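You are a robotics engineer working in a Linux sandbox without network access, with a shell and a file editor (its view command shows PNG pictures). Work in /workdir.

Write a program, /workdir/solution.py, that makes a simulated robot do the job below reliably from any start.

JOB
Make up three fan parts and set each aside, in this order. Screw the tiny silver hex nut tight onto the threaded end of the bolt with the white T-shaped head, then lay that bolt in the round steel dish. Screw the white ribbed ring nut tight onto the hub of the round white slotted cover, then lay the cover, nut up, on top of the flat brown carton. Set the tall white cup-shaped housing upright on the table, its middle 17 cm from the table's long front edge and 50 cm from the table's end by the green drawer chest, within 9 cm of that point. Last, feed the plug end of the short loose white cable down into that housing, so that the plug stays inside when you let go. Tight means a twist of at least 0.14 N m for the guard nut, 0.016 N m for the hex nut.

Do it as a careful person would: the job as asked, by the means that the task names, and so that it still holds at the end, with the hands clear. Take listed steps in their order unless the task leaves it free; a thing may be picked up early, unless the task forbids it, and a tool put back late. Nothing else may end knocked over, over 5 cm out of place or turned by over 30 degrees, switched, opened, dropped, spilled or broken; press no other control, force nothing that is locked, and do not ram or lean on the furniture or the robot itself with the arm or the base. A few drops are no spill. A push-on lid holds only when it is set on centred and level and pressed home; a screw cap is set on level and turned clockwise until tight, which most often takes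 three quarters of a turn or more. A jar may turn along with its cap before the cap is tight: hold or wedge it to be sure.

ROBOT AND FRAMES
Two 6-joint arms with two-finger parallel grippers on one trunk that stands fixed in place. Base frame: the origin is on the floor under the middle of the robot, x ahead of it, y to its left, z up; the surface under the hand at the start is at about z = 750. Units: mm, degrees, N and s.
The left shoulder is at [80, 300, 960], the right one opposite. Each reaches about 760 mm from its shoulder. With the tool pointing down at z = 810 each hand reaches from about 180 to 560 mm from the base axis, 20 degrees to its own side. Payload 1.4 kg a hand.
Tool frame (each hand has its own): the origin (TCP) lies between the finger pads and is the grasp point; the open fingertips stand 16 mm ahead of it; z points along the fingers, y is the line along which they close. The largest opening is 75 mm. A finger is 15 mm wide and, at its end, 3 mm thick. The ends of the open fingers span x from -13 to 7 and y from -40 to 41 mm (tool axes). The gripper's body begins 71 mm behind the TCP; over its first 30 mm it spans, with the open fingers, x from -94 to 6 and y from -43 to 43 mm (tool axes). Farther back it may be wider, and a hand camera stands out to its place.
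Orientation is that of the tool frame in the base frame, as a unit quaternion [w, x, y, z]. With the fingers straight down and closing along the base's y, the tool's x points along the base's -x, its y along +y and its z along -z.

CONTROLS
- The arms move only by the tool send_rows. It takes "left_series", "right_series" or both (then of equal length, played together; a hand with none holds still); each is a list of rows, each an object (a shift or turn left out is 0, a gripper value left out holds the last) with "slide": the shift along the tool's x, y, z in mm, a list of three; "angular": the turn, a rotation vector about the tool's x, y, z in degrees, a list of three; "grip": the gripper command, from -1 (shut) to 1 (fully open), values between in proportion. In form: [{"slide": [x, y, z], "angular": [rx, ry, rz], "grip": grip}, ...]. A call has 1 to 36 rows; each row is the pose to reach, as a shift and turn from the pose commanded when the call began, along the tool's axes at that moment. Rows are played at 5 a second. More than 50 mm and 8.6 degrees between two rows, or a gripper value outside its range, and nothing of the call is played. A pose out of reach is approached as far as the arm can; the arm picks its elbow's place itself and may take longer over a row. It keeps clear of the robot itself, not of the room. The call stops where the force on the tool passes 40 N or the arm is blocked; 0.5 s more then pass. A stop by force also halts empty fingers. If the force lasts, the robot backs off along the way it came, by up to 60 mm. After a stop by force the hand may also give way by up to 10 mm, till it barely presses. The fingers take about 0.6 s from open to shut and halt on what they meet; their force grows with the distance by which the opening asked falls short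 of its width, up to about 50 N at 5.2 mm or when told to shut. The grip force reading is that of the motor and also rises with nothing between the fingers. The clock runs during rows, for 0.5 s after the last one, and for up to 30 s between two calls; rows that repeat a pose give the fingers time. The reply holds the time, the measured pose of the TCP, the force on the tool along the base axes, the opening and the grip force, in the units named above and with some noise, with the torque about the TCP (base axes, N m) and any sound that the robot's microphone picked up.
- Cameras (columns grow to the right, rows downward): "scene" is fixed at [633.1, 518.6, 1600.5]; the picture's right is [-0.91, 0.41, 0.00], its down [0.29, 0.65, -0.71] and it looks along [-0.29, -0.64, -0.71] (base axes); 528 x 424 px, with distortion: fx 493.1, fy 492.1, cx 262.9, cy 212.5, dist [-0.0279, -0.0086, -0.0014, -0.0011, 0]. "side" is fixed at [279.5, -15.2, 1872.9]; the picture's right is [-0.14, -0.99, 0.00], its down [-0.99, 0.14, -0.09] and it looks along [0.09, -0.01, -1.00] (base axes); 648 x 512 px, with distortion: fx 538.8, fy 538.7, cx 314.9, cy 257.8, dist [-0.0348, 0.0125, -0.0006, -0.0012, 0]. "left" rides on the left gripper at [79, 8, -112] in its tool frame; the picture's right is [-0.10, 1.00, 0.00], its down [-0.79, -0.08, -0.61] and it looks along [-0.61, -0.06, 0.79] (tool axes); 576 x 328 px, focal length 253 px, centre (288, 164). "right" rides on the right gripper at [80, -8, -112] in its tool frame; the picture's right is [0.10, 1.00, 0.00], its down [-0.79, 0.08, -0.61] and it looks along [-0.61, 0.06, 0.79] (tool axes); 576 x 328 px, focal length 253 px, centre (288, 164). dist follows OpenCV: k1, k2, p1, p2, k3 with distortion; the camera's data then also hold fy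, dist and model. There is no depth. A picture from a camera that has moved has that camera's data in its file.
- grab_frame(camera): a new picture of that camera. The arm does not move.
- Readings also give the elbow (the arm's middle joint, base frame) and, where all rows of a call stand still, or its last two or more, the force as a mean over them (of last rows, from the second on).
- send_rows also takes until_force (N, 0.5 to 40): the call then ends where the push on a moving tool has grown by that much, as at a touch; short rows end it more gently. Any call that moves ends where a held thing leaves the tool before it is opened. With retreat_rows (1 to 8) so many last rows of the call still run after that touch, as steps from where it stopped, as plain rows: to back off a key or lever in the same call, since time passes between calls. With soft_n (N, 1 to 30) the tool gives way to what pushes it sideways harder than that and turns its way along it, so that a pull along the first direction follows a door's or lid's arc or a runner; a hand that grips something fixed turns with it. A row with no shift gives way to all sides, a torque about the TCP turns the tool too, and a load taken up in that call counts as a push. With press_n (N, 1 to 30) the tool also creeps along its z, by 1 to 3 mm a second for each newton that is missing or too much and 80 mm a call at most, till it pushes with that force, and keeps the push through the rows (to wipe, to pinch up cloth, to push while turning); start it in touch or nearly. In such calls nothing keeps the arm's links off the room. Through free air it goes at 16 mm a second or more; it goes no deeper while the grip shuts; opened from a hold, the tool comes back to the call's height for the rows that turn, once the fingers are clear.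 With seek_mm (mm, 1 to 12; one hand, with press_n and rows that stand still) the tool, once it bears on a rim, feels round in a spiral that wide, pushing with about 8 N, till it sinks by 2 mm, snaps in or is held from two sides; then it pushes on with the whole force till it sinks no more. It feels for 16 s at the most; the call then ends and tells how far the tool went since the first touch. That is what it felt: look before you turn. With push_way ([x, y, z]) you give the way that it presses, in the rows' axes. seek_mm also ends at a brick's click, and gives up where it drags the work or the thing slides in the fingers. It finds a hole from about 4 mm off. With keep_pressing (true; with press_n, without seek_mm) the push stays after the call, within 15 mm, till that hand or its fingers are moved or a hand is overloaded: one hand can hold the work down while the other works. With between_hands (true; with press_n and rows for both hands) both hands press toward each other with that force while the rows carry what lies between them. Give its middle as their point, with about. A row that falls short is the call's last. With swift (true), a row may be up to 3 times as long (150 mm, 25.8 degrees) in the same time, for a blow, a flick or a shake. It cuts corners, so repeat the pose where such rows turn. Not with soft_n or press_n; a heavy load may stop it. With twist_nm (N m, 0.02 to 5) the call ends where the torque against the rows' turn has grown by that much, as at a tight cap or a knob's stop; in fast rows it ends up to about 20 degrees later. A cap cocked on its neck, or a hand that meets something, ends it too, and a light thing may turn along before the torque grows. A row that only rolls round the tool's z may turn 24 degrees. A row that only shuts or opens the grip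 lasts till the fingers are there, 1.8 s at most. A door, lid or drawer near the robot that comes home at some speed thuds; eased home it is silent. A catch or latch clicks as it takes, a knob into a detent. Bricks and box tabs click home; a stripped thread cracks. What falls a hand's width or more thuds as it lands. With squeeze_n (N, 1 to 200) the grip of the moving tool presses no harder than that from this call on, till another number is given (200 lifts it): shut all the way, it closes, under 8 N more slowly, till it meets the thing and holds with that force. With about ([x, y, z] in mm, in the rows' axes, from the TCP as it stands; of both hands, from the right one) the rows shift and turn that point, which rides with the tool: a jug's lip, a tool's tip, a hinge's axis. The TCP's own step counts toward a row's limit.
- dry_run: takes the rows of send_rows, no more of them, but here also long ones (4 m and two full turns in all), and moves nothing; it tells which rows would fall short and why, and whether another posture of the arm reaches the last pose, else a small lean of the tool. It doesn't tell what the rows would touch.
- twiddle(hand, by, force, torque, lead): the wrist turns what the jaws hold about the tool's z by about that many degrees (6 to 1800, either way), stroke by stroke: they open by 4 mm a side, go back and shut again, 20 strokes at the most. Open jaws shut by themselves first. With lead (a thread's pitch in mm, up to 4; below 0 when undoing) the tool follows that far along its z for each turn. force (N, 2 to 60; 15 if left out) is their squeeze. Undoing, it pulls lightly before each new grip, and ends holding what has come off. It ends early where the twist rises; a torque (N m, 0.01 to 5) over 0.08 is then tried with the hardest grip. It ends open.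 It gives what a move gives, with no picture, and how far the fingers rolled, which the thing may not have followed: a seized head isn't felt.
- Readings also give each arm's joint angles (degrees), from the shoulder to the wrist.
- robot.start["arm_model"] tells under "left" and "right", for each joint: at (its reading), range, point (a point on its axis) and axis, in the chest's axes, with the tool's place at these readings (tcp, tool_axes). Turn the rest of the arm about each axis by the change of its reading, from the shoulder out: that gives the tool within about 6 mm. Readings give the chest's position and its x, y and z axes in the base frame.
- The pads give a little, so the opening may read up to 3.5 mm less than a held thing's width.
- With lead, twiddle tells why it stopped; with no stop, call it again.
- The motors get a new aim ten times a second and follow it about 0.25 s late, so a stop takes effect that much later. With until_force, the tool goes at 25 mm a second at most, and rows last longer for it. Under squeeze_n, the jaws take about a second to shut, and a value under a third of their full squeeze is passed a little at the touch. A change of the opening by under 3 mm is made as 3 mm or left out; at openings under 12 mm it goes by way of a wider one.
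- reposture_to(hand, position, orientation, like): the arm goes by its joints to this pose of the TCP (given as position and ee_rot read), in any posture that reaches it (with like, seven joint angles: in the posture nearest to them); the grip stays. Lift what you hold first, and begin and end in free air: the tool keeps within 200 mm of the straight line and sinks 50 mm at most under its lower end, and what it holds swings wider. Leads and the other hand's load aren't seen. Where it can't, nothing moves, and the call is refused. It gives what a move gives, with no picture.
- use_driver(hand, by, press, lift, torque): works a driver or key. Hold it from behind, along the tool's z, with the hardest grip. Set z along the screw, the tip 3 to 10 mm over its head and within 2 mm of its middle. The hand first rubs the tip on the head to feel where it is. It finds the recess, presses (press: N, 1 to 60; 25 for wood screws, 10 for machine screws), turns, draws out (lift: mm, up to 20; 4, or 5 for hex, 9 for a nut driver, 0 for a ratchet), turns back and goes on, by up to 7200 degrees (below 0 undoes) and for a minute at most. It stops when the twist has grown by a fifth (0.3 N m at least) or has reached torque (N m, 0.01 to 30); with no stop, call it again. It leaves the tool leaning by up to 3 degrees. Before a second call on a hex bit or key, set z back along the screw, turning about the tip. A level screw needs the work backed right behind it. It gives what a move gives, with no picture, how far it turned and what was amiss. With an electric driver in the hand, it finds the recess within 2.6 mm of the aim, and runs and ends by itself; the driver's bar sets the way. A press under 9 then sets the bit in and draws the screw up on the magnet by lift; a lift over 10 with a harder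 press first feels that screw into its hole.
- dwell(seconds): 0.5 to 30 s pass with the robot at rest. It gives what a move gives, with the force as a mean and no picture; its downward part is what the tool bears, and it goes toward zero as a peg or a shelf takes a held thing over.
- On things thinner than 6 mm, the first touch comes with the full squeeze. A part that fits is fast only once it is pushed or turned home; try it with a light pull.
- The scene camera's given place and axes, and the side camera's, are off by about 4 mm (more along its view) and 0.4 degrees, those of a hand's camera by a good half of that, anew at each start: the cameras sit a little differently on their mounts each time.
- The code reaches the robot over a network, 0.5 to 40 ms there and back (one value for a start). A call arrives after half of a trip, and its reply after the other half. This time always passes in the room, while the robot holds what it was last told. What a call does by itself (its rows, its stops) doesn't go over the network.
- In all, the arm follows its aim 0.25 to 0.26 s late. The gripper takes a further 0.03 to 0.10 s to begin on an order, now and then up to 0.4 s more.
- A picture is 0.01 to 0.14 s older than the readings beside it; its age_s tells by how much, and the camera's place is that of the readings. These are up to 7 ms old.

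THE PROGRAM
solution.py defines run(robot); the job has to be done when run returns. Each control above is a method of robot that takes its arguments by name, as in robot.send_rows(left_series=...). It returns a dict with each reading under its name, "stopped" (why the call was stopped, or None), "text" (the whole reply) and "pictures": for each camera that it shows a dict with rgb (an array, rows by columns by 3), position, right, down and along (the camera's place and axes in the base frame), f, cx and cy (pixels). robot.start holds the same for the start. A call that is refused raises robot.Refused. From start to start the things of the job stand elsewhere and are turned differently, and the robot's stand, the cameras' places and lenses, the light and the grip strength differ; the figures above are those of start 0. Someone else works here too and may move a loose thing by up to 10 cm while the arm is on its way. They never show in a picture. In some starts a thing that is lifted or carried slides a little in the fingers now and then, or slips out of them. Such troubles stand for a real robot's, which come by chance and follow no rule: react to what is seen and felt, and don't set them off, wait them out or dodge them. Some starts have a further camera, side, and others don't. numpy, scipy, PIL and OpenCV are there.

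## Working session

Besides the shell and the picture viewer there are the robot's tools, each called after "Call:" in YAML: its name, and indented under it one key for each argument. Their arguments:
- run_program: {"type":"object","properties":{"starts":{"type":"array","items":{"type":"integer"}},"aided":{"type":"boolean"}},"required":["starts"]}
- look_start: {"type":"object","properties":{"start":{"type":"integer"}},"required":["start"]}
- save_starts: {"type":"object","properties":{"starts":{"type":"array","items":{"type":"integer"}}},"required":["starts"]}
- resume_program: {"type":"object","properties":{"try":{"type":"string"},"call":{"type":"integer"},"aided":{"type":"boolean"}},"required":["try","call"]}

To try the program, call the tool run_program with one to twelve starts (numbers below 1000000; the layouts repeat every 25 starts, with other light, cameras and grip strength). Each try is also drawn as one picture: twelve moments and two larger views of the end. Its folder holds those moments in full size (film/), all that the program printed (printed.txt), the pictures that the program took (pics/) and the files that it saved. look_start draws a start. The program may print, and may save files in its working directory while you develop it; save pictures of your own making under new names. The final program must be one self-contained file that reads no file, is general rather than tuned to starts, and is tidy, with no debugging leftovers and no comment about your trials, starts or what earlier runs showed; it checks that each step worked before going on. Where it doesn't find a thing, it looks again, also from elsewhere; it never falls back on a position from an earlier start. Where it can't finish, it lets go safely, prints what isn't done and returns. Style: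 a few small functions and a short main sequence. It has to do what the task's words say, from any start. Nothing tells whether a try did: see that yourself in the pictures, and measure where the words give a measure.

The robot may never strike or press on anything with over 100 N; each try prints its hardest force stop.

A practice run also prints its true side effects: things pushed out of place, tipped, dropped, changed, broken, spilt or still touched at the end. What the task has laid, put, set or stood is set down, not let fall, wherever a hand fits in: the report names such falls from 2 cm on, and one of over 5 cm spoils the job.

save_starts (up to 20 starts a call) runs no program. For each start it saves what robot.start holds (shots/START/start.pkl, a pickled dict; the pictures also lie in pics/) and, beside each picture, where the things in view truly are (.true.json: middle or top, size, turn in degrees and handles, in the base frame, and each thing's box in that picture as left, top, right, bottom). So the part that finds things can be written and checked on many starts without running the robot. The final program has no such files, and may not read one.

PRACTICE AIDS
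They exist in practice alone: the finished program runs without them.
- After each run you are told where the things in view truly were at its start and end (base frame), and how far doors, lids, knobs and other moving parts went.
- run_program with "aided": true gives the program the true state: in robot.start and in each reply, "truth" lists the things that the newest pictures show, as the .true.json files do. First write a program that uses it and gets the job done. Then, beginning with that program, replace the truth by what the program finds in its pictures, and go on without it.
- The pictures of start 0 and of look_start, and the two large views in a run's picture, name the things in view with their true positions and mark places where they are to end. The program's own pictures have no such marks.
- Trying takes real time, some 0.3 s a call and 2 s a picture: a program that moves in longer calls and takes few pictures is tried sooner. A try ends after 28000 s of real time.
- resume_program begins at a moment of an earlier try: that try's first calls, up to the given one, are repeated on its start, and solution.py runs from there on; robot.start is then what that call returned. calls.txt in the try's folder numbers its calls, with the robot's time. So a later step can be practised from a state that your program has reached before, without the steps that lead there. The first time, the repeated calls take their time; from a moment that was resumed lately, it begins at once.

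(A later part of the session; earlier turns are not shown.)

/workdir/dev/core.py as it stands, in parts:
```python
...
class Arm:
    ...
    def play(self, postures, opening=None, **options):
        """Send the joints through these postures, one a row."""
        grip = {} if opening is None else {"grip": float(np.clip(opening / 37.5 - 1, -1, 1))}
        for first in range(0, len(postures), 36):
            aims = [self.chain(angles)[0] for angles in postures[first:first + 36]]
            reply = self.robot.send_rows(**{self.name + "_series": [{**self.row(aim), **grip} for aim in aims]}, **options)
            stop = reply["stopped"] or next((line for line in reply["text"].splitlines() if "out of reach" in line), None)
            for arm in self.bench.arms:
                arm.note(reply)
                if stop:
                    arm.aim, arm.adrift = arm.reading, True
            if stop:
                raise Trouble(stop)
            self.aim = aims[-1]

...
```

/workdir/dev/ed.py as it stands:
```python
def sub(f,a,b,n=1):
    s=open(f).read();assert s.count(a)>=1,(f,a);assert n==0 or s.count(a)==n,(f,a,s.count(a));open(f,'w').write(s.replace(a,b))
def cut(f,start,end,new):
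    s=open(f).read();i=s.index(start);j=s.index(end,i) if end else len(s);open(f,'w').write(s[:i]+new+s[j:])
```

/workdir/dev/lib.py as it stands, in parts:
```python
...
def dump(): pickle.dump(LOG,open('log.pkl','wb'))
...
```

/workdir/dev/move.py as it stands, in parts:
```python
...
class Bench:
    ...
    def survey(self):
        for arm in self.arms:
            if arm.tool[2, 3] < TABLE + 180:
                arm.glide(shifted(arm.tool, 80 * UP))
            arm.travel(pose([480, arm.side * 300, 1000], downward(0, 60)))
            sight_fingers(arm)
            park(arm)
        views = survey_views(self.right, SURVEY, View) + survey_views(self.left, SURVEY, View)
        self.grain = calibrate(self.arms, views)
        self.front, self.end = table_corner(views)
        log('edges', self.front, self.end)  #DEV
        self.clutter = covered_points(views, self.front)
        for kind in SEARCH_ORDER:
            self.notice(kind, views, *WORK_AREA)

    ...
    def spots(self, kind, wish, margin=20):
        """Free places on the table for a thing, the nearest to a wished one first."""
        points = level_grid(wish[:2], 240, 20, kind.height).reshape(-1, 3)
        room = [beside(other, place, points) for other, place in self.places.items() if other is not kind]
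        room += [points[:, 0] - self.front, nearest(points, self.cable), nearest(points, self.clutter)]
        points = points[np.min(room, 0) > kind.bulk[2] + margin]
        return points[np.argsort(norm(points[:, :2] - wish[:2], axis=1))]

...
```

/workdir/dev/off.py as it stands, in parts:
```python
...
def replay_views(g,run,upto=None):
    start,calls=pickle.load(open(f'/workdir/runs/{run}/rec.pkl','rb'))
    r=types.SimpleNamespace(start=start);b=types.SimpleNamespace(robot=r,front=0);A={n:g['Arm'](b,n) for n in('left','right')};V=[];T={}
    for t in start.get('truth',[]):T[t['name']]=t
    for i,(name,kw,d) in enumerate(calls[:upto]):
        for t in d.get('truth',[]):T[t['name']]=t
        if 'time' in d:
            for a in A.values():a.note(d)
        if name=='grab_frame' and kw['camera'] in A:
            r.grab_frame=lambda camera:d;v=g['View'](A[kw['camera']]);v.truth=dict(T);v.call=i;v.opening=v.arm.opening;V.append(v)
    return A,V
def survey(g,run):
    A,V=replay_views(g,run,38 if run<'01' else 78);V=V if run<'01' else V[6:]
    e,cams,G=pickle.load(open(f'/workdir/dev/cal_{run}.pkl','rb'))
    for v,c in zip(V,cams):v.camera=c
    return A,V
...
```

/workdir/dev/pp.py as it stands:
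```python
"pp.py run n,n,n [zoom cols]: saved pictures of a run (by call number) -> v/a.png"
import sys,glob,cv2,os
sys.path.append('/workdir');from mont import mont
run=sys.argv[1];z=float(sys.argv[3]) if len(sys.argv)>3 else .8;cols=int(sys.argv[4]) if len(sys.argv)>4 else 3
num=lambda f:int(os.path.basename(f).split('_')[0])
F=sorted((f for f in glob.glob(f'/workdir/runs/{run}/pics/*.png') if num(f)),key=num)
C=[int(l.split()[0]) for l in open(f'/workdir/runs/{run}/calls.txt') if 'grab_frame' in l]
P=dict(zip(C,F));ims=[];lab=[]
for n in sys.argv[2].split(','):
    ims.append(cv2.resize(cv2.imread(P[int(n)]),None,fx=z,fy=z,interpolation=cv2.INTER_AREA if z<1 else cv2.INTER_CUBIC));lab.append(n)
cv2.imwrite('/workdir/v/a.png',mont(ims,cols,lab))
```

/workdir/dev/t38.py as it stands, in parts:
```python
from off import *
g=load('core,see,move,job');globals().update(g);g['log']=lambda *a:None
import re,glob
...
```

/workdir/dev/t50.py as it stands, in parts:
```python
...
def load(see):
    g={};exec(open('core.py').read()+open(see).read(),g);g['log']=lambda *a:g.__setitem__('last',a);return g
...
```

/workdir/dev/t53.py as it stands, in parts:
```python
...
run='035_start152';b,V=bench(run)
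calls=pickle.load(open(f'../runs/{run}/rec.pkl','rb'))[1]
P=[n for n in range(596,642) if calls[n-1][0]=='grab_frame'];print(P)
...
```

View /workdir/runs/045_start253/film.png

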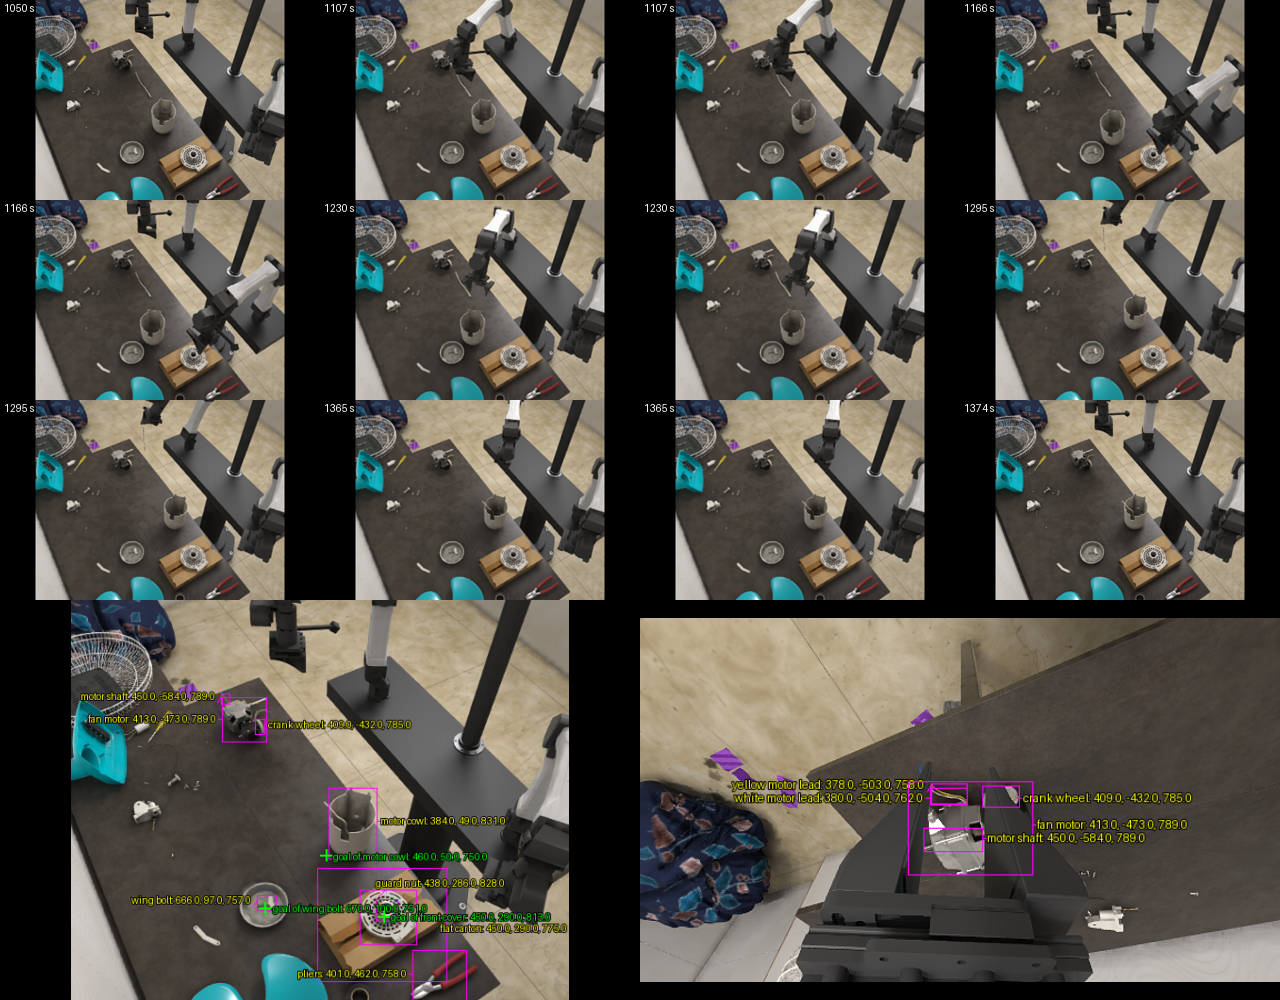

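```bash
cd /workdir/dev; python3 - <<'EOF'
import pickle,numpy as np
s,C=pickle.load(open('/workdir/runs/045_start253/rec.pkl','rb'))
last=None
for i,(n,k,d) in enumerate(C[:79]):
    t={x['name']:x for x in d.get('truth',[]) or []}
    c=t.get('motor cowl')
    if c and c['centre']!=last: print(i+1,n[:4],d.get('time'),d.get('right_position'),d.get('left_position'),d.get('stopped'),c['centre'],c['tilt']);last=c['centre']
EOF
sed -n 1,30p t56.py; ls -d ../runs/*/rec.pkl | sed 's#../runs/##;s#/rec.pkl##' | tr '\n' ' '; grep -n "^SURVEY" -A6 move.py; grep -n "def top_view" -A16 see.py
```

```text
1 grab None None None None [452.0, 40.0, 831.0] 0
45 send 1133.1 [400.2, -56.5, 973.8] [229.5, 418.3, 969.6] None [531.0, 68.0, 831.0] 0
"offline plan check over all layouts: t56.py parts"
from off import *
import json,glob
globals().update(load(sys.argv[1]));G=globals()
g=load(sys.argv[1]);g['log']=lambda *a:None
N={'wing bolt':'BOLT','front cover':'COVER','flat carton':'CARTON','motor cowl':'HOUSING'}
def lean(f): return round(np.degrees(np.arccos(-f[2,2])))
class Done(Exception): pass
def approach_(bench,kind,plan):
    r=plan(bench.places[kind]);raise Done(r)
g['approach']=approach_
def planned(f,*a):
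    try: f(*a)
    except Done as d: return d.args[0]
    except g['Trouble'] as t: return None
for s in range(25):
    st=pickle.load(open(f'/workdir/shots/{s}/start.pkl','rb'));T={}
    for f in glob.glob(f'/workdir/shots/{s}/**/*.true.json',recursive=True):
        j=json.load(open(f));j=j if isinstance(j,list) else j.get('things',j.get('truth'))
        for t in j:T[t['name']]=t
    r=types.SimpleNamespace(start=st,dry_run=lambda **k:{'text':''});b=g['Bench'](r);L,R=b.arms
    leaf=np.array(T["table's front leaf"]['top'][:2]);b.front,b.end=leaf[0]-120,leaf[1]+480
    def put(k,name,off,yaw=0):
        t=T.get(name);p=leaf+off if t is None else t.get('centre',t.get('top'))[:2];b.places[g[k]]=pose([*p,g[k].height],turn([0,0,yaw if t is None else t['yaw']]))
    put('BOLT','wing bolt',[0,71]);put('COVER','front cover',0);put('CARTON','flat carton',[40,220]);put('HOUSING','motor cowl',[236,-192],-150)
    put('DISH','steel screw dish',[260,30]);put('RING_NUT','guard nut',[80,-20]);put('HEX_NUT','hex nut',[0,-40])
    b.places[g['BOLT']]=b.places[g['BOLT']]@pose([0,14,0],turn([0,0,-90]));P=b.places;o=[s]
    o+=[''.join('y' if g['upright_grasp'](a,g[k],P[g[k]]) is not None else 'N' for a,k in((L,'BOLT'),(R,'HEX_NUT'),(R,'RING_NUT')))]
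    del P[g['BOLT']],P[g['HEX_NUT']]
    d=[g['dish_release'](a,P[g['DISH']]) for a in(L,R)];o+=['dish',[None if f is None else lean(f) for f in d]]
007_start0 007_start19 007_start3 007_start34 007_start6 007_start7 008_start0 008_start3 009_start0 009_start19 009_start2 010_start19 011_start19 012_start19 013_start19 014_start19 015_start19 016_start19 017_start19 018_start19 019_start19 020_start19 021_start0 021_start10 021_start23 021_start5 022_start0 022_start14 022_start15 022_start2 022_start4 022_start6 023_start0 023_start10 023_start12 023_start14 023_start2 023_start5 024_start0 024_start5 024_start7 024_start9 025_start10 025_start14 025_start19 025_start3 025_start9 026_start0 026_start3 027_start10 027_start22 027_start3 027_start6 027_start7 027_start9 028_start101 028_start108 028_start111 028_start113 028_start116 028_start122 029_start101 029_start111 029_start117 029_start120 029_start122 029_start124 030_start103 030_start106 030_start107 030_start118 030_start119 030_start121 030_start136 030_start142 031_start125 031_start127 031_start129 031_start130 031_start134 031_start135 031_start137 031_start146 032_start126 032_start128 032_start131 032_start133 032_start138 032_start139 032_start140 032_start148 033_start148 034_start152 034_start153 034_start154 034_start155 034_start156 034_start157 034_start163 034_start164 035_start152 035_start154 035_start158 035_start159 035_start160 035_start161 035_start162 035_start165 036_start166 036_start167 036_start168 036_start170 036_start177 036_start181 036_start184 036_start185 038_start204 038_start208 038_start209 038_start210 038_start211 038_start212 038_start229 038_start254 041_start204 041_start214 041_start217 041_start218 041_start222 041_start223 044_start253 045_start253 4:SURVEY = [(300, 300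, 965, 0, 0, 0), (250, 330, 965, -85, 0, 0), (330, 130, 965, -90, 0, 10), (260, 110, 965, -10, 0, 0),
5-          (340, 160, 965, 60, 0, -10), (430, 140, 965, 10, 15, -15), (420, 330, 965, -80, 0, 20), (200, 150, 965, -40, 0, 10),
6-          (280, 200, 920, -25, 0, 35), (250, 130, 920, -40, 0, -35), (400, 60, 965, -120, 0, 50), (400, 60, 965, 45, 0, -50),
7-          (220, 100, 955, -60, -15, 0), (400, 200, 1040, -15, 25, 0)]
8-SEARCH_ORDER = [CARTON, HOUSING, COVER, DISH, RING_NUT, BOLT, HEX_NUT, CABLE]
9-BEAM = (145, 450, 855)  # how far it reaches ahead, aside and up
10-CLUTTER_TOP = TABLE + 80
72:def top_view(views, grid, layer):
73-    """What most of the views show at the points of a raster, and which points any of them shows."""
74-    image, shown = np.zeros((2, *grid.shape[:2]), np.float32)
75-    for top in range(0, len(grid), 64):
76-        rows = slice(top, top + 64)
77-        samples = [view.sample(grid[rows], layer, 0.3 if grid[0, 0, 2] > 790 else 0.45) for view in views]
78-        counts = np.sum([seen for _, seen in samples], 0)
79-        ordered = np.sort([np.where(seen, values, np.inf) for values, seen in samples], 0)
80-        middle = np.take_along_axis(ordered, np.maximum(counts - 1, 0)[None] // 2, 0)[0]
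81-        image[rows], shown[rows] = np.where(counts > 0, middle, 0), counts > 0
82-    return image, shown
83-
84-
85-def above_ground(shade, seen, width):
86-    """How much brighter than their surroundings the cells of a raster are, where narrower than so many cells."""
87-    disc = cv2.getStructuringElement(cv2.MORPH_ELLIPSE, (width, width))
88-    return cv2.morphologyEx(np.where(seen, shade, shade.max()), cv2.MORPH_TOPHAT, disc) * seen
```

```bash
cd /workdir/dev; cat off.py; cat > t57.py <<'EOF'
"margin of the table-edge finder on recorded surveys: t57.py runs"
from off import *
import sys
g=load('core,see,move,job');g['log']=lambda *a:None
class Stop(Exception): pass
class Rep:
    Refused=Exception
    def __init__(s,run):
        s.start,s.old=pickle.load(open(f'/workdir/runs/{run}/rec.pkl','rb'));s.n=0
    def grab_frame(s,camera):
        while s.old[s.n][0]!='grab_frame': s.n+=1
        s.n+=1;return s.old[s.n-1][2]
    def send_rows(s,**k):
        while s.old[s.n][0]!='send_rows': s.n+=1
        s.n+=1;return s.old[s.n-1][2]
    def dry_run(s,**k): return {'text':''}
def corner(views):
    top_view,level_grid=g['top_view'],g['level_grid'];out=[]
    def edge(grid,layer,sign,limit,ax):
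        image,seen=top_view(views,grid,layer)
        rise=np.clip(sign*(image[:,3:]-image[:,:-3]),-limit,limit)*seen[:,3:]*seen[:,:-3]
        p=np.convolve(rise.mean(0),[1,2,1],'same');i=p.argmax();q=p.copy();q[max(i-10,0):i+11]=-9;j=q.argmax()
        at=lambda i:g['on_grid'](grid,[i+1.5,0])[ax]
        out.append(f'{at(i):.0f} ({p[i]:.3f}) next {at(j):.0f} ({p[j]/p[i]:.2f})');return at(i),image
    f,im=edge(level_grid((280,-50),(170,350),2),'white',-1,0.3,0)
    edge(level_grid((f+160,490),(140,170),2).swapaxes(0,1).copy(),'green',1,0.04,1)
    cv2.imwrite(f'/workdir/v/edge_{RUN}.png',np.clip((im-im.min())/np.ptp(im)*255,0,255))
    raise Stop(out)
g['table_corner']=corner
for RUN in sys.argv[1:]:
    r=Rep(RUN)
    leaf=[t['top'] for t in r.start['truth'] if t['name']=="table's front leaf"]
    try: g['Bench'](r).survey()
    except Stop as s: print(RUN,'true',leaf and (leaf[0][0]-120,leaf[0][1]+480),*s.args[0],sep=' | ',flush=True)
    except Exception as e: print(RUN,'ERR',repr(e),flush=True)
EOF
A=$(ls -d ../runs/03[1-8]*/rec.pkl ../runs/041*/rec.pkl | sed 's#../runs/##;s#/rec.pkl##' | sort -t_ -k2 -u); echo $A | wc -w; (echo $A | xargs -n 4 -P 2 env OMP_NUM_THREADS=1 OPENBLAS_NUM_THREADS=1 python3 t57.py > t57.out 2>&1 &) ; sleep 420; cat t57.out
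```

```text
"offline helpers"
import pickle,types,sys,time,os
sys.path.append('/workdir');from mont import mont
def load(parts):
    g={'log':print}
    exec('\n'.join(open(f'/workdir/dev/{p}.py').read() for p in parts.split(',')),g);g['np'].set_printoptions(precision=2,suppress=True,linewidth=170);return g
def replay_views(g,run,upto=None):
    start,calls=pickle.load(open(f'/workdir/runs/{run}/rec.pkl','rb'))
    r=types.SimpleNamespace(start=start);b=types.SimpleNamespace(robot=r,front=0);A={n:g['Arm'](b,n) for n in('left','right')};V=[];T={}
    for t in start.get('truth',[]):T[t['name']]=t
    for i,(name,kw,d) in enumerate(calls[:upto]):
        for t in d.get('truth',[]):T[t['name']]=t
        if 'time' in d:
            for a in A.values():a.note(d)
        if name=='grab_frame' and kw['camera'] in A:
            r.grab_frame=lambda camera:d;v=g['View'](A[kw['camera']]);v.truth=dict(T);v.call=i;v.opening=v.arm.opening;V.append(v)
    return A,V
def survey(g,run):
    A,V=replay_views(g,run,38 if run<'01' else 78);V=V if run<'01' else V[6:]
    e,cams,G=pickle.load(open(f'/workdir/dev/cal_{run}.pkl','rb'))
    for v,c in zip(V,cams):v.camera=c
    return A,V
RUNS=['007_start0','007_start3','007_start6','007_start7','007_start19','007_start34']
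RUNS2=['021_start0','021_start5','021_start10','021_start23']
51
031_start125 ERR NameError("name 'np' is not defined")
031_start129 ERR NameError("name 'np' is not defined")
032_start126 ERR NameError("name 'np' is not defined")
031_start130 ERR NameError("name 'np' is not defined")
031_start127 ERR NameError("name 'np' is not defined")
032_start131 ERR NameError("name 'np' is not defined")
032_start128 ERR NameError("name 'np' is not defined")
032_start133 ERR NameError("name 'np' is not defined")
031_start134 ERR NameError("name 'np' is not defined")
032_start139 ERR NameError("name 'np' is not defined")
031_start135 ERR NameError("name 'np' is not defined")
032_start140 ERR NameError("name 'np' is not defined")
031_start137 ERR NameError("name 'np' is not defined")
031_start146 ERR NameError("name 'np' is not defined")
032_start138 ERR NameError("name 'np' is not defined")
032_start148 ERR NameError("name 'np' is not defined")
034_start152 ERR NameError("name 'np' is not defined")
034_start156 ERR NameError("name 'np' is not defined")
034_start153 ERR NameError("name 'np' is not defined")
034_start157 ERR NameError("name 'np' is not defined")
034_start154 ERR NameError("name 'np' is not defined")
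035_start158 ERR NameError("name 'np' is not defined")
034_start155 ERR NameError("name 'np' is not defined")
035_start159 ERR NameError("name 'np' is not defined")
035_start160 ERR NameError("name 'np' is not defined")
034_start164 ERR NameError("name 'np' is not defined")
035_start161 ERR NameError("name 'np' is not defined")
035_start165 ERR NameError("name 'np' is not defined")
035_start162 ERR NameError("name 'np' is not defined")
036_start166 ERR NameError("name 'np' is not defined")
034_start163 ERR NameError("name 'np' is not defined")
036_start167 ERR NameError("name 'np' is not defined")
036_start168 ERR NameError("name 'np' is not defined")
036_start184 ERR NameError("name 'np' is not defined")
036_start170 ERR NameError("name 'np' is not defined")
036_start185 ERR NameError("name 'np' is not defined")
036_start177 ERR NameError("name 'np' is not defined")
038_start204 ERR NameError("name 'np' is not defined")
036_start181 ERR NameError("name 'np' is not defined")
038_start208 ERR NameError("name 'np' is not defined")
```

```bash
cd /workdir/dev; pkill xargs; pkill -f t57.py; sed -i 's/^import sys$/import sys,numpy as np,cv2/' t57.py; OMP_NUM_THREADS=1 python3 t57.py 038_start204; A=$(ls -d ../runs/03[1-8]*/rec.pkl ../runs/041*/rec.pkl | sed 's#../runs/##;s#/rec.pkl##' | sort -t_ -k2 -u); echo $A | xargs -n 4 -P 2 env OMP_NUM_THREADS=1 OPENBLAS_NUM_THREADS=1 timeout 500 python3 t57.py > t57.out 2>&1; cat t57.out
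```

```text
038_start204 | true | (190.0, 450.0) | 187 (1.042) next 409 (0.12) | 443 (0.118) next 403 (0.64)
[ WARN:0@21.526] global loadsave.cpp:1063 imwrite_ Unsupported depth image for selected encoder is fallbacked to CV_8U.
[ WARN:0@21.543] global loadsave.cpp:1063 imwrite_ Unsupported depth image for selected encoder is fallbacked to CV_8U.
031_start125 | true | (190.0, 450.0) | 169 (1.116) next 389 (0.11) | 441 (0.114) next 401 (0.71)
031_start129 | true | (190.0, 450.0) | 187 (1.012) next 119 (0.13) | 445 (0.122) next 403 (0.61)
031_start130 | true | (240.0, 500.0) | 235 (0.828) next 183 (0.37) | 495 (0.123) next 415 (0.66)
032_start126 | true | (190.0, 500.0) | 185 (0.913) next 117 (0.14) | 493 (0.116) next 415 (0.71)
032_start131 | true | (340.0, 400.0) | 327 (0.665) next 237 (0.25) | 389 (0.142) next 347 (0.51)
031_start127 | true | (240.0, 450.0) | 235 (0.881) next 213 (0.13) | 443 (0.128) next 403 (0.65)
032_start133 | true | (290.0, 550.0) | 275 (0.339) next 251 (0.48) | 539 (0.114) next 499 (0.64)
032_start128 | true | (290.0, 550.0) | 269 (0.305) next 245 (0.64) | 535 (0.117) next 495 (0.66)
[ WARN:0@21.952] global loadsave.cpp:1063 imwrite_ Unsupported depth image for selected encoder is fallbacked to CV_8U.
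031_start134 | true | (240.0, 500.0) | 245 (0.894) next 193 (0.20) | 495 (0.127) next 413 (0.54)
[ WARN:0@21.639] global loadsave.cpp:1063 imwrite_ Unsupported depth image for selected encoder is fallbacked to CV_8U.
032_start139 | true | (240.0, 550.0) | 241 (0.932) next 189 (0.14) | 545 (0.114) next 505 (0.68)
032_start140 | true | (290.0, 450.0) | 291 (0.536) next 247 (0.28) | 439 (0.128) next 357 (0.64)
031_start135 | true | (240.0, 450.0) | 241 (1.011) next 193 (0.14) | 441 (0.111) next 399 (0.69)
031_start137 | true | (290.0, 400.0) | 279 (0.570) next 247 (0.24) | 387 (0.132) next 345 (0.54)
031_start146 | true | (290.0, 450.0) | 281 (0.428) next 251 (0.36) | 439 (0.129) next 397 (0.59)
032_start138 | true | (240.0, 450.0) | 233 (0.885) next 209 (0.22) | 445 (0.125) next 405 (0.64)
032_start148 | true | (290.0, 450.0) | 285 (0.525) next 261 (0.24) | 445 (0.130) next 403 (0.58)
[ WARN:0@19.945] global loadsave.cpp:1063 imwrite_ Unsupported depth image for selected encoder is fallbacked to CV_8U.
034_start152 | true | (240.0, 450.0) | 237 (0.850) next 403 (0.13) | 445 (0.130) next 403 (0.62)
[ WARN:0@19.793] global loadsave.cpp:1063 imwrite_ Unsupported depth image for selected encoder is fallbacked to CV_8U.
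034_start156 | true | (340.0, 400.0) | 331 (0.656) next 223 (0.21) | 393 (0.146) next 347 (0.47)
034_start153 | true | (290.0, 550.0) | 269 (0.317) next 199 (0.52) | 535 (0.118) next 455 (0.61)
034_start157 | true | (190.0, 400.0) | 179 (0.989) next 375 (0.13) | 391 (0.126) next 343 (0.49)
034_start154 | true | (190.0, 450.0) | 187 (1.088) next 407 (0.11) | 445 (0.127) next 403 (0.57)
035_start158 | true | (290.0, 550.0) | 273 (0.353) next 203 (0.46) | 537 (0.117) next 493 (0.53)
034_start155 | true | (240.0, 500.0) | 235 (0.787) next 181 (0.21) | 495 (0.123) next 415 (0.63)
035_start159 | true | (240.0, 500.0) | 245 (0.798) next 221 (0.15) | 493 (0.121) next 415 (0.59)
[ WARN:0@20.574] global loadsave.cpp:1063 imwrite_ Unsupported depth image for selected encoder is fallbacked to CV_8U.
035_start160 | true | (240.0, 450.0) | 241 (0.953) next 365 (0.14) | 441 (0.113) next 401 (0.65)
[ WARN:0@20.223] global loadsave.cpp:1063 imwrite_ Unsupported depth image for selected encoder is fallbacked to CV_8U.
034_start164 | true | (240.0, 550.0) | 241 (0.972) next 211 (0.16) | 545 (0.123) next 497 (0.57)
035_start161 | true | (240.0, 500.0) | 229 (0.877) next 427 (0.20) | 489 (0.123) next 447 (0.63)
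035_start165 | true | (290.0, 450.0) | 291 (0.453) next 255 (0.36) | 439 (0.122) next 355 (0.63)
035_start162 | true | (290.0, 400.0) | 277 (0.499) next 251 (0.27) | 393 (0.139) next 349 (0.50)
036_start166 | true | (290.0, 550.0) | 291 (0.311) next 211 (0.52) | 539 (0.112) next 499 (0.69)
034_start163 | true | (240.0, 450.0) | 233 (0.882) next 181 (0.22) | 447 (0.129) next 407 (0.60)
036_start167 | true | (190.0, 500.0) | 197 (0.906) next 359 (0.11) | 489 (0.115) next 409 (0.75)
[ WARN:0@19.974] global loadsave.cpp:1063 imwrite_ Unsupported depth image for selected encoder is fallbacked to CV_8U.
036_start168 | true | (240.0, 500.0) | 241 (0.956) next 193 (0.15) | 495 (0.129) next 417 (0.64)
[ WARN:0@19.972] global loadsave.cpp:1063 imwrite_ Unsupported depth image for selected encoder is fallbacked to CV_8U.
036_start184 | true | (240.0, 500.0) | 243 (0.719) next 221 (0.21) | 491 (0.122) next 449 (0.50)
036_start170 | true | (240.0, 550.0) | 231 (0.924) next 183 (0.12) | 545 (0.122) next 503 (0.51)
036_start185 | true | (240.0, 450.0) | 239 (0.934) next 195 (0.15) | 439 (0.110) next 399 (0.69)
036_start177 | true | (240.0, 450.0) | 237 (0.823) next 215 (0.17) | 445 (0.139) next 403 (0.57)
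038_start204 | true | (190.0, 450.0) | 187 (1.042) next 409 (0.12) | 443 (0.118) next 403 (0.64)
036_start181 | true | (340.0, 400.0) | 329 (0.671) next 243 (0.17) | 385 (0.124) next 341 (0.55)
038_start208 | true | (290.0, 550.0) | 275 (0.371) next 239 (0.34) | 541 (0.124) next 499 (0.59)
[ WARN:0@17.785] global loadsave.cpp:1063 imwrite_ Unsupported depth image for selected encoder is fallbacked to CV_8U.
038_start209 | true | (240.0, 500.0) | 243 (0.846) next 209 (0.10) | 489 (0.118) next 411 (0.56)
[ WARN:0@18.763] global loadsave.cpp:1063 imwrite_ Unsupported depth image for selected encoder is fallbacked to CV_8U.
041_start214 | true | (240.0, 550.0) | 241 (1.014) next 215 (0.20) | 545 (0.123) next 343 (0.57)
038_start210 | true | (240.0, 450.0) | 241 (1.019) next 367 (0.13) | 441 (0.118) next 399 (0.61)
041_start217 | true | (190.0, 500.0) | 195 (0.893) next 359 (0.11) | 489 (0.114) next 409 (0.67)
038_start211 | true | (240.0, 500.0) | 229 (0.833) next 425 (0.25) | 491 (0.127) next 411 (0.60)
041_start218 | true | (240.0, 500.0) | 241 (0.859) next 365 (0.14) | 495 (0.126) next 415 (0.53)
038_start212 | true | (290.0, 400.0) | 279 (0.518) next 205 (0.38) | 389 (0.136) next 345 (0.54)
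041_start222 | true | (190.0, 450.0) | 185 (1.041) next 309 (0.11) | 449 (0.126) next 405 (0.57)
[ WARN:0@19.087] global loadsave.cpp:1063 imwrite_ Unsupported depth image for selected encoder is fallbacked to CV_8U.
041_start223 | true | (290.0, 450.0) | 285 (0.525) next 217 (0.32) | 445 (0.133) next 363 (0.59)
038_start229 | true | (190.0, 450.0) | 187 (1.075) next 117 (0.13) | 445 (0.114) next 403 (0.65)
038_start254 | true | (190.0, 450.0) | 187 (1.102) next 409 (0.10) | 443 (0.115) next 401 (0.67)[ WARN:0@20.774] global loadsave.cpp:1063 imwrite_ Unsupported depth image for selected encoder is fallbacked to CV_8U.
```

```bash
cd /workdir/dev; python3 - <<'EOF'
import cv2,numpy as np
R=['032_start128','034_start153','036_start166','035_start158','035_start165','034_start156','031_start130','031_start125']
cv2.imwrite('/workdir/v/a.png',np.hstack([np.pad(cv2.imread(f'/workdir/v/edge_{r}.png',0),3,constant_values=255) for r in R]).repeat(1,0))
EOF
grep -n "def picture_layers" -A16 see.py core.py; grep -n "def calibrate" -A50 see.py | head -90
```

```text
core.py:306:def picture_layers(rgb, clear):
core.py-307-    """Maps of a picture in which one sort of thing stands out."""
core.py-308-    shade, palest = np.log(rgb.mean(2, dtype=np.float32) + 10), np.float32(rgb.min(2))
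core.py-309-    colour = np.log(cv2.GaussianBlur(np.float32(rgb), (0, 0), 0.7) + 10)
core.py-310-    white = np.clip((palest / np.percentile(palest[clear], 30) - 1) / 2, 0, 1)
core.py-311-    ridges = cv2.dilate(cv2.morphologyEx(shade, cv2.MORPH_TOPHAT, np.ones((5, 5))), np.ones((2, 2)))
core.py-312-    holes = cv2.GaussianBlur(cv2.morphologyEx(shade, cv2.MORPH_BLACKHAT, np.ones((9, 9))), (0, 0), 2)
core.py-313-    layers = {"shade": shade, "white": white, "ridges": np.minimum(ridges / 0.35, 1),
core.py-314-              "slots": np.minimum(holes / 0.2, 1) * cv2.GaussianBlur(white, (0, 0), 3),
core.py-315-              "brown": np.clip(colour @ [1.5, 0, -1.5], 0, 1), "green": colour @ [-0.75, 1, -0.25]}
core.py-316-    return {name: np.float32(layer) for name, layer in layers.items()}
core.py-317-
core.py-318-
core.py-319-class View:
core.py-320-    """A picture of a hand camera, with the best known pose of that camera."""
core.py-321-
core.py-322-    # corners of a finger in tool axes, y counted from its gripping face
```

View /workdir/v/a.png

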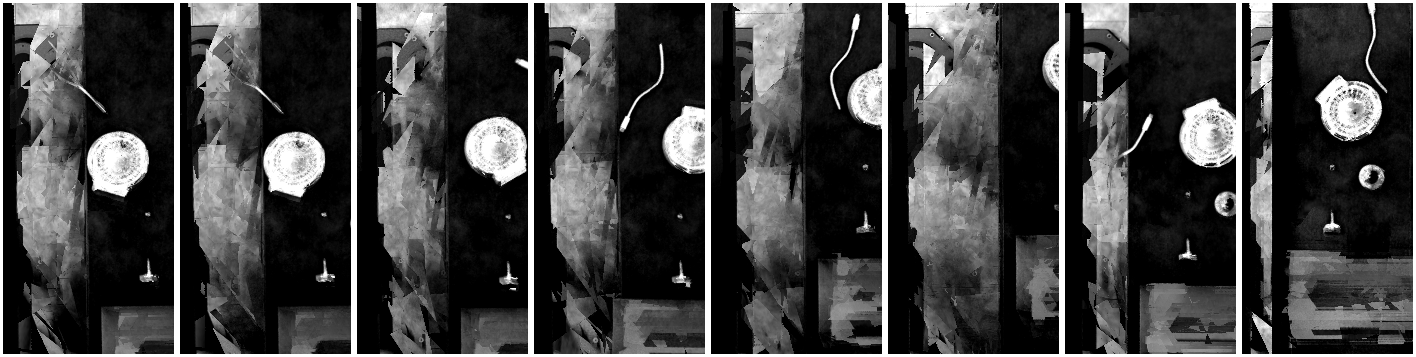

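```bash
cd /workdir/dev; mkdir -p edge; python3 - <<'EOF'
s=open('t57.py').read()
a=s.index('def corner');b=s.index("g['table_corner']")
s=s[:a]+'''def corner(views):
    top_view,level_grid=g['top_view'],g['level_grid']
    f,e=ORIG(views)
    G1=level_grid((280,-50),(170,350),2);G2=level_grid((f+160,490),(140,170),2).swapaxes(0,1).copy()
    D={(i,l):tuple(np.float16(a) for a in top_view(views,G,l)) for i,G in enumerate((G1,G2)) for l in('white','shade','brown','green')}
    pickle.dump((f,e,D),open(f'edge/{RUN}.pkl','wb'));raise Stop([f,e])
ORIG=g['table_corner']
'''+s[b:]
open('t58.py','w').write(s)
EOF
A=$(ls -d ../runs/03[1-8]*/rec.pkl ../runs/041*/rec.pkl | sed 's#../runs/##;s#/rec.pkl##' | sort -t_ -k2 -u); echo $A | xargs -n 4 -P 2 env OMP_NUM_THREADS=1 OPENBLAS_NUM_THREADS=1 timeout 500 python3 t58.py > t58.out 2>&1; ls edge | wc -l
```

```text
51
```

```bash
cd /workdir/dev; cat > t59.py <<'EOF'
import pickle,glob,numpy as np
from scipy.ndimage import uniform_filter1d as uf, minimum_filter1d as mf
R={f[5:-4]:pickle.load(open(f,'rb')) for f in sorted(glob.glob('edge/*.pkl'))}
def prof(im,seen,sign,limit,w,agg):
    im,seen=np.float32(im),np.float32(seen)
    im=uf(im,w,axis=1);seen=mf(seen,w,axis=1);d=w+2
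    rise=np.clip(sign*(im[:,d:]-im[:,:-d]),-limit,limit)*seen[:,d:]*seen[:,:-d]
    return np.convolve(rise.mean(0) if agg=='mean' else np.median(rise,0),[1,2,1],'same'),d/2
for i,cands in ((0,[('white',-1,.3),('white',-1,.1),('white',-1,.05),('shade',-1,.3),('shade',-1,.15),('brown',-1,.1),('brown',-1,.05),('green',-1,.03),('green',1,.03)]),(1,[('green',1,.04),('green',1,.08),('green',1,.15)])):
  for layer,sign,limit in cands:
    for w,agg in ((1,'mean'),(3,'mean'),(1,'median'),(3,'median')):
        o=[]
        for r,(f,e,D) in R.items():
            p,h=prof(*D[i,layer],sign,limit,w,agg);k=p.argmax();q=p.copy();q[max(k-10,0):k+11]=-9
            o.append(((110,320)[i]+2*(k+h)-(f,e)[i],q.max()/max(p[k],1e-9)))
        o=np.array(o);print(i,layer,limit,w,agg,'off',o[:,0].min(),o[:,0].max(),'ratio med %.2f max %.2f'%(np.median(o[:,1]),o[:,1].max()))
EOF
python3 t59.py
```

```text
0 white 0.3 1 mean off 0.0 0.0 ratio med 0.17 max 0.64
0 white 0.3 3 mean off -4.0 4.0 ratio med 0.20 max 0.77
0 white 0.3 1 median off -2.0 2.0 ratio med 0.09 max 0.78
0 white 0.3 3 median off -4.0 4.0 ratio med 0.13 max 0.86
0 white 0.1 1 mean off 0.0 8.0 ratio med 0.27 max 0.96
0 white 0.1 3 mean off -24.0 6.0 ratio med 0.32 max 0.88
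0 white 0.1 1 median off -2.0 2.0 ratio med 0.23 max 0.78
0 white 0.1 3 median off -6.0 4.0 ratio med 0.34 max 0.87
0 white 0.05 1 mean off -24.0 8.0 ratio med 0.33 max 0.83
0 white 0.05 3 mean off -24.0 8.0 ratio med 0.38 max 0.83
0 white 0.05 1 median off -8.0 2.0 ratio med 0.44 max 0.97
0 white 0.05 3 median off -74.0 -2.0 ratio med 0.67 max 1.00
0 shade 0.3 1 mean off -8.0 6.0 ratio med 0.39 max 0.73
0 shade 0.3 3 mean off -4.0 4.0 ratio med 0.43 max 0.66
0 shade 0.3 1 median off -6.0 8.0 ratio med 0.24 max 0.66
0 shade 0.3 3 median off -4.0 4.0 ratio med 0.41 max 0.74
0 shade 0.15 1 mean off 0.0 8.0 ratio med 0.45 max 0.70
0 shade 0.15 3 mean off -4.0 6.0 ratio med 0.57 max 0.77
0 shade 0.15 1 median off -6.0 6.0 ratio med 0.35 max 0.98
0 shade 0.15 3 median off -160.0 4.0 ratio med 0.63 max 1.00
0 brown 0.1 1 mean off -2.0 8.0 ratio med 0.14 max 0.68
0 brown 0.1 3 mean off -2.0 102.0 ratio med 0.16 max 0.94
0 brown 0.1 1 median off -2.0 8.0 ratio med 0.06 max 0.33
0 brown 0.1 3 median off -2.0 8.0 ratio med 0.07 max 0.45
0 brown 0.05 1 mean off -2.0 8.0 ratio med 0.18 max 0.63
0 brown 0.05 3 mean off -2.0 102.0 ratio med 0.21 max 0.97
0 brown 0.05 1 median off -2.0 8.0 ratio med 0.10 max 0.33
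0 brown 0.05 3 median off -6.0 8.0 ratio med 0.13 max 0.45
0 green 0.03 1 mean off 0.0 10.0 ratio med 0.21 max 0.35
0 green 0.03 3 mean off -2.0 8.0 ratio med 0.21 max 0.37
0 green 0.03 1 median off 0.0 10.0 ratio med 0.13 max 0.28
0 green 0.03 3 median off -2.0 8.0 ratio med 0.13 max 0.24
0 green 0.03 1 mean off -196.0 148.0 ratio med 0.86 max 1.00
0 green 0.03 3 mean off -162.0 134.0 ratio med 0.76 max 1.00
0 green 0.03 1 median off -196.0 136.0 ratio med 0.79 max 0.97
0 green 0.03 3 median off -162.0 124.0 ratio med 0.73 max 1.00
1 green 0.04 1 mean off 0.0 0.0 ratio med 0.61 max 0.75
1 green 0.04 3 mean off -2.0 0.0 ratio med 0.61 max 0.77
1 green 0.04 1 median off 0.0 2.0 ratio med 0.46 max 0.79
1 green 0.04 3 median off -42.0 2.0 ratio med 0.59 max 0.94
1 green 0.08 1 mean off 0.0 2.0 ratio med 0.70 max 0.92
1 green 0.08 3 mean off -2.0 2.0 ratio med 0.71 max 0.86
1 green 0.08 1 median off 0.0 2.0 ratio med 0.37 max 0.79
1 green 0.08 3 median off -42.0 4.0 ratio med 0.52 max 0.97
1 green 0.15 1 mean off -42.0 2.0 ratio med 0.80 max 0.98
1 green 0.15 3 mean off -42.0 2.0 ratio med 0.82 max 0.97
1 green 0.15 1 median off 0.0 2.0 ratio med 0.37 max 0.79
1 green 0.15 3 median off -42.0 6.0 ratio med 0.52 max 0.97
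```

```bash
cd /workdir/dev; cat >> t59.py <<'EOF'
print()
for r,(f,e,D) in R.items():
    p,h=prof(*D[0,'green'],-1,.04,1,'mean');k=p.argmax();q=p.copy();q[max(k-10,0):k+11]=-9
    print(r[-3:],int(f),'%+d %.2f'%(110+2*(k+h)-f,q.max()/p[k]),end=' | ')
EOF
python3 t59.py | tail -n 1; grep -n "def table_corner" -A12 see.py
```

```text
125 169 +0 0.30 | 127 235 +2 0.20 | 129 187 +2 0.23 | 130 235 +0 0.15 | 134 245 +2 0.24 | 135 241 +0 0.14 | 137 279 +4 0.28 | 146 281 +6 0.27 | 126 185 +0 0.20 | 128 269 +4 0.30 | 131 327 +10 0.34 | 133 275 +6 0.23 | 138 233 +0 0.18 | 139 241 +2 0.12 | 140 291 +6 0.27 | 148 285 +4 0.18 | 152 237 +0 0.21 | 153 269 +8 0.36 | 154 187 +0 0.26 | 155 235 +0 0.20 | 156 331 +8 0.30 | 157 179 +0 0.33 | 163 233 +2 0.22 | 164 241 +0 0.16 | 158 273 +4 0.23 | 159 245 +0 0.37 | 160 241 +0 0.13 | 161 229 +0 0.28 | 162 277 +6 0.21 | 165 291 +6 0.25 | 166 291 +0 0.18 | 167 197 +0 0.13 | 168 241 +0 0.15 | 170 231 +0 0.08 | 177 237 +0 0.17 | 181 329 +8 0.36 | 184 243 +2 0.25 | 185 239 +2 0.13 | 204 187 +2 0.26 | 208 275 +6 0.25 | 209 243 +2 0.31 | 210 241 +0 0.13 | 211 229 +0 0.19 | 212 279 +4 0.22 | 229 187 +2 0.18 | 254 187 +2 0.35 | 214 241 +0 0.11 | 217 195 +2 0.20 | 218 241 +0 0.17 | 222 185 +0 0.14 | 223 285 +4 0.18 | 139:def table_corner(views):
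140-    """The x of the table's front edge and the y of its end by the drawer chest."""
141-    def edge(grid, layer, sign, limit):
142-        image, seen = top_view(views, grid, layer)
143-        rise = np.clip(sign * (image[:, 3:] - image[:, :-3]), -limit, limit) * seen[:, 3:] * seen[:, :-3]
144-        return on_grid(grid, [np.convolve(rise.mean(0), [1, 2, 1], "same").argmax() + 1.5, 0])
145-    front = edge(level_grid((280, -50), (170, 350), 2), "white", -1, 0.3)[0]
146-    end = edge(level_grid((front + 160, 490), (140, 170), 2).swapaxes(0, 1).copy(), "green", 1, 0.04)[1]
147-    return front, end
148-
149-
150-def covered_points(views, front):
151-    """Points of the table that something bulky covers: it is much brighter or darker than the table."""
```

```bash
cd /workdir/dev; cat > e_20.py <<'EOF'
from ed import sub
sub('see.py','''    def edge(grid, layer, sign, limit):
        image, seen = top_view(views, grid, layer)
        rise = np.clip(sign * (image[:, 3:] - image[:, :-3]), -limit, limit) * seen[:, 3:] * seen[:, :-3]
''','''    def edge(grid, sign):  # the floor and the chest both look greener than the table, also in shadow
        image, seen = top_view(views, grid, "green")
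        rise = np.clip(sign * (image[:, 3:] - image[:, :-3]), -0.04, 0.04) * seen[:, 3:] * seen[:, :-3]
''')
sub('see.py','2), "white", -1, 0.3)[0]','2), -1)[0]')
sub('see.py','.copy(), "green", 1, 0.04)[1]','.copy(), 1)[1]')
EOF
python3 e_20.py; grep -n "^def move" -A32 move.py; sed -n 30,60p t56.py; awk '$1>395 && $1<440' ../runs/043_start257/calls.txt | awk '{printf "%s:%s:%s ", $1,$2,substr($4,1,4)}'
```

```text
301:def move(bench, kind, targets, suits=lambda place: True):
302-    """Take a thing to one of the targets, with either hand, as upright as the reach allows."""
303-    def plan(place):
304-        arms = sorted((arm for arm in bench.arms if not arm.load), key=lambda arm: norm(place[:3, 3] - arm.points[0]))
305-        for lean, arm in product(range(0, 56 if kind is HOUSING else 36, 11), arms):
306-            grasp = first_clear(arm, grasps(arm, kind, place, lean), (HOVER, -8))
307-            release = None if grasp is None else find_release(arm, place, grasp, targets, suits)
308-            if release is not None:
309-                return arm, grasp, release
310-        raise Unreachable(f"no arm can move the {kind.name} there")
311-    arm, grasp, release = approach(bench, kind, plan)
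312-    pick_up(arm, kind, grasp)
313-    set_down(arm, shifted(release, (arm.load.grasp - grasp)[2, 3] * UP))
314-    return arm
315-
316-
317-def bring_near(arm, kind, suits):
318-    """Move a thing to the nearest free spot at which it suits this arm."""
319-    bench, place = arm.bench, arm.bench.place_of(kind)
320-    wish = arm.points[0] + min(norm(place[:2, 3] - arm.points[0, :2]), 400) * heading(arm.outward(place))
321-    handy = pose(axes=turn([0, 0, arm.outward(place)]))
322-    spots = (spot for spot in bench.spots(kind, wish) if suits(shifted(handy, spot)))
323-    move(bench, kind, list(islice(spots, 0, 12, 4)), suits)
324-
325-
326-def take(arm, kind):
327-    """Pick a thing up with the fingers straight down; bring it within reach first if need be."""
328-    def plan(place):
329-        grasp = upright_grasp(arm, kind, place)
330-        if grasp is None:
331-            raise Unreachable(f"the {kind.name} is out of the {arm.name} arm's reach")
332-        return arm, grasp
333-    try:
    d=[g['dish_release'](a,P[g['DISH']]) for a in(L,R)];o+=['dish',[None if f is None else lean(f) for f in d]]
    C=g['COVER']
    if not g['workable'](R,P[C],14):
        p=planned(g['bring_near'],R,C,lambda c:g['workable'](R,c,25))
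        if p is None:o+=['NO COVER SPOT']
        else:
            new=p[2]@inverse(p[1])@P[C];o+=['moved',p[0].name[0],lean(p[1]),round(norm(gap(new,P[C])[:3]))];P[C]=new
            if g['upright_grasp'](R,g['RING_NUT'],P[g['RING_NUT']]) is None:o+=['RING N']
    del P[g['RING_NUT']]
    tg=[apply(P[g['CARTON']],[x,0,12]) for x in(0,-20,20,-40,40)];p=planned(g['move'],b,C,tg)
    o+=['carton',None if p is None else (p[0].name[0],lean(p[1]))];P[C]=pose(tg[0])
    H=g['HOUSING'];goal=g['housing_goal'](b);sp=[x for x in b.spots(H,goal,74-H.bulk[2]) if norm(x-goal)<56]
    p=planned(g['move'],b,H,sp[::3] or[goal]);o+=['housing',len(sp),None if p is None else(p[0].name[0],lean(p[1]))]
    P[H]=pose(goal);top=goal+204*UP;zs=[]
    for roll in(90,-90):
        far=top+40*heading(R.outward(pose(top)));l=[l for l in range(28,71,6) if R.solve(g['dangling'](R,far,l,roll)) is not None][0];ax=g['dangling'](R,top,l,roll)[:3,:3]
        for sgn in(1,-1):
            f=g['first_clear'](R,(pose(np.r_[(top+sgn*12*ax[:,0])[:2],z],ax) for z in range(885,940,10)));zs.append(None if f is None else int(f[2,3]))
    print(*o,'low',zs,flush=True)
396:808.9:send 397:808.9:dry_ 398:812.7:send 399:812.7:grab 400:813.7:dry_ 401:813.7:dry_ 402:814.1:dry_ 403:814.1:dry_ 404:814.5:dry_ 405:814.6:dry_ 406:814.6:dry_ 407:814.6:dry_ 408:814.6:dry_ 409:814.6:dry_ 410:814.6:dry_ 411:818.4:send 412:818.4:dry_ 413:822.5:send 414:822.5:grab 415:824.8:send 416:826.5:send 417:829.8:send 418:831.8:send 419:833.5:send 420:835.6:send 421:840.3:send 422:842.0:send 423:844.6:send 424:845.7:send 425:847.4:send 426:849.5:send 427:852.1:send 428:852.1:grab 429:856.9:send 430:856.9:grab 431:860.9:send 432:862.8:send 433:864.5:send 434:864.5:dry_ 435:866.4:send 436:869.8:send 437:871.9:send 438:875.3:send 439:875.3:grab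 
```

```bash
cd /workdir/dev; grep -n "^def find_release" -A16 move.py; grep -n "^def set_down" -A18 move.py; grep -n "def meets_body" -A16 core.py; awk '$1>426 && $1<470' ../runs/043_start257/calls.txt | awk '{printf "%s:%s:%s ", $1,$2,substr($4,1,4)}'; python3 pp.py 043_start257 428,430,439 0.9 3
```

```text
287:def find_release(arm, place, grasp, targets, suits):
288-    frames = (frame for target in targets for frame in releases(arm, place, grasp, target))
289-    return first_clear(arm, (frame for frame in frames if suits(frame @ inverse(grasp) @ place)), (HOVER, -8))
290-
291-
292-def put_aside(arm, wish=None):
293-    """Set what the hand holds down on a free spot, by default near where it came from."""
294-    if arm.load:
295-        kind, held, grasp, _ = arm.load
296-        spots = arm.bench.spots(kind, grasp[:3, 3] if wish is None else wish)[:60:4]
297-        release = find_release(arm, grasp @ held, grasp, spots, lambda place: True)
298-        set_down(arm, grasp if release is None else release)
299-
300-
301-def move(bench, kind, targets, suits=lambda place: True):
302-    """Take a thing to one of the targets, with either hand, as upright as the reach allows."""
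303-    def plan(place):
278:def set_down(arm, release):
279-    low = waypoints(arm.aimed, shifted(release, SKIM * UP), 14)
280-    if arm.load.kind is HOUSING and all(first_clear(arm, [frame], whole=True, margin=0.5) is not None for frame in low[::2]):
281-        arm.play(arm.trace(low))
282-    else:
283-        arm.travel(shifted(release, HOVER * UP))
284-    lay_down(arm, release)
285-
286-
287-def find_release(arm, place, grasp, targets, suits):
288-    frames = (frame for target in targets for frame in releases(arm, place, grasp, target))
289-    return first_clear(arm, (frame for frame in frames if suits(frame @ inverse(grasp) @ place)), (HOVER, -8))
290-
291-
292-def put_aside(arm, wish=None):
293-    """Set what the hand holds down on a free spot, by default near where it came from."""
294-    if arm.load:
295-        kind, held, grasp, _ = arm.load
296-        spots = arm.bench.spots(kind, grasp[:3, 3] if wish is None else wish)[:60:4]
251:    def meets_body(self, angles):
252-        """Whether this posture, or one a little nearer, would run into the robot itself."""
253-        spheres = self.spheres(angles, whole=False)[:len(self.BODY)]
254-        if (spheres[:, 0] - spheres[:, 3]).min() > 215:
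255-            return False
256-        way = [self.chain(posture - [0, 16, 0, 0, 0, 0])[0] for posture in np.linspace(self.angles, angles, 8)]
257-        way += [self.chain(posture)[0] for posture in self.wiggle(angles, 1.6)[:2]]
258-        way.append(shifted(self.chain(angles)[0], [-10, 0, -4]))
259-        rows = [self.row(frame) for frame in way]
260-        return "robot's body" in self.robot.dry_run(**{self.name + "_series": rows})["text"]
261-
262-    def travel(self, goal, opening=None):
263-        """Go to a pose by the joints, with the arm raised on the way as far as it takes to clear everything."""
264-        start, end = self.angles_at(self.aim), self.reach(goal)
265-        others = self.other.spheres(self.other.angles)
266-        def room(angles):
267-            own = self.spheres(angles)[:, None]
427:852.1:send 428:852.1:grab 429:856.9:send 430:856.9:grab 431:860.9:send 432:862.8:send 433:864.5:send 434:864.5:dry_ 435:866.4:send 436:869.8:send 437:871.9:send 438:875.3:send 439:875.3:grab 440:876.9:dry_ 441:876.9:dry_ 442:879.4:send 443:879.4:grab 444:882.5:send 445:884.2:send 446:887.6:send 447:889.5:send 448:891.2:send 449:892.7:send 450:896.9:send 451:898.0:send 452:900.5:send 453:901.6:send 454:903.3:send 455:905.4:send 456:905.5:dry_ 457:908.0:send 458:908.0:grab 459:909.5:dry_ 460:911.4:send 461:911.5:grab 462:912.9:dry_ 463:917.2:send 464:917.2:grab 465:918.2:dry_ 466:918.2:dry_ 467:918.2:dry_ 468:921.9:send 469:921.9:grab 
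```

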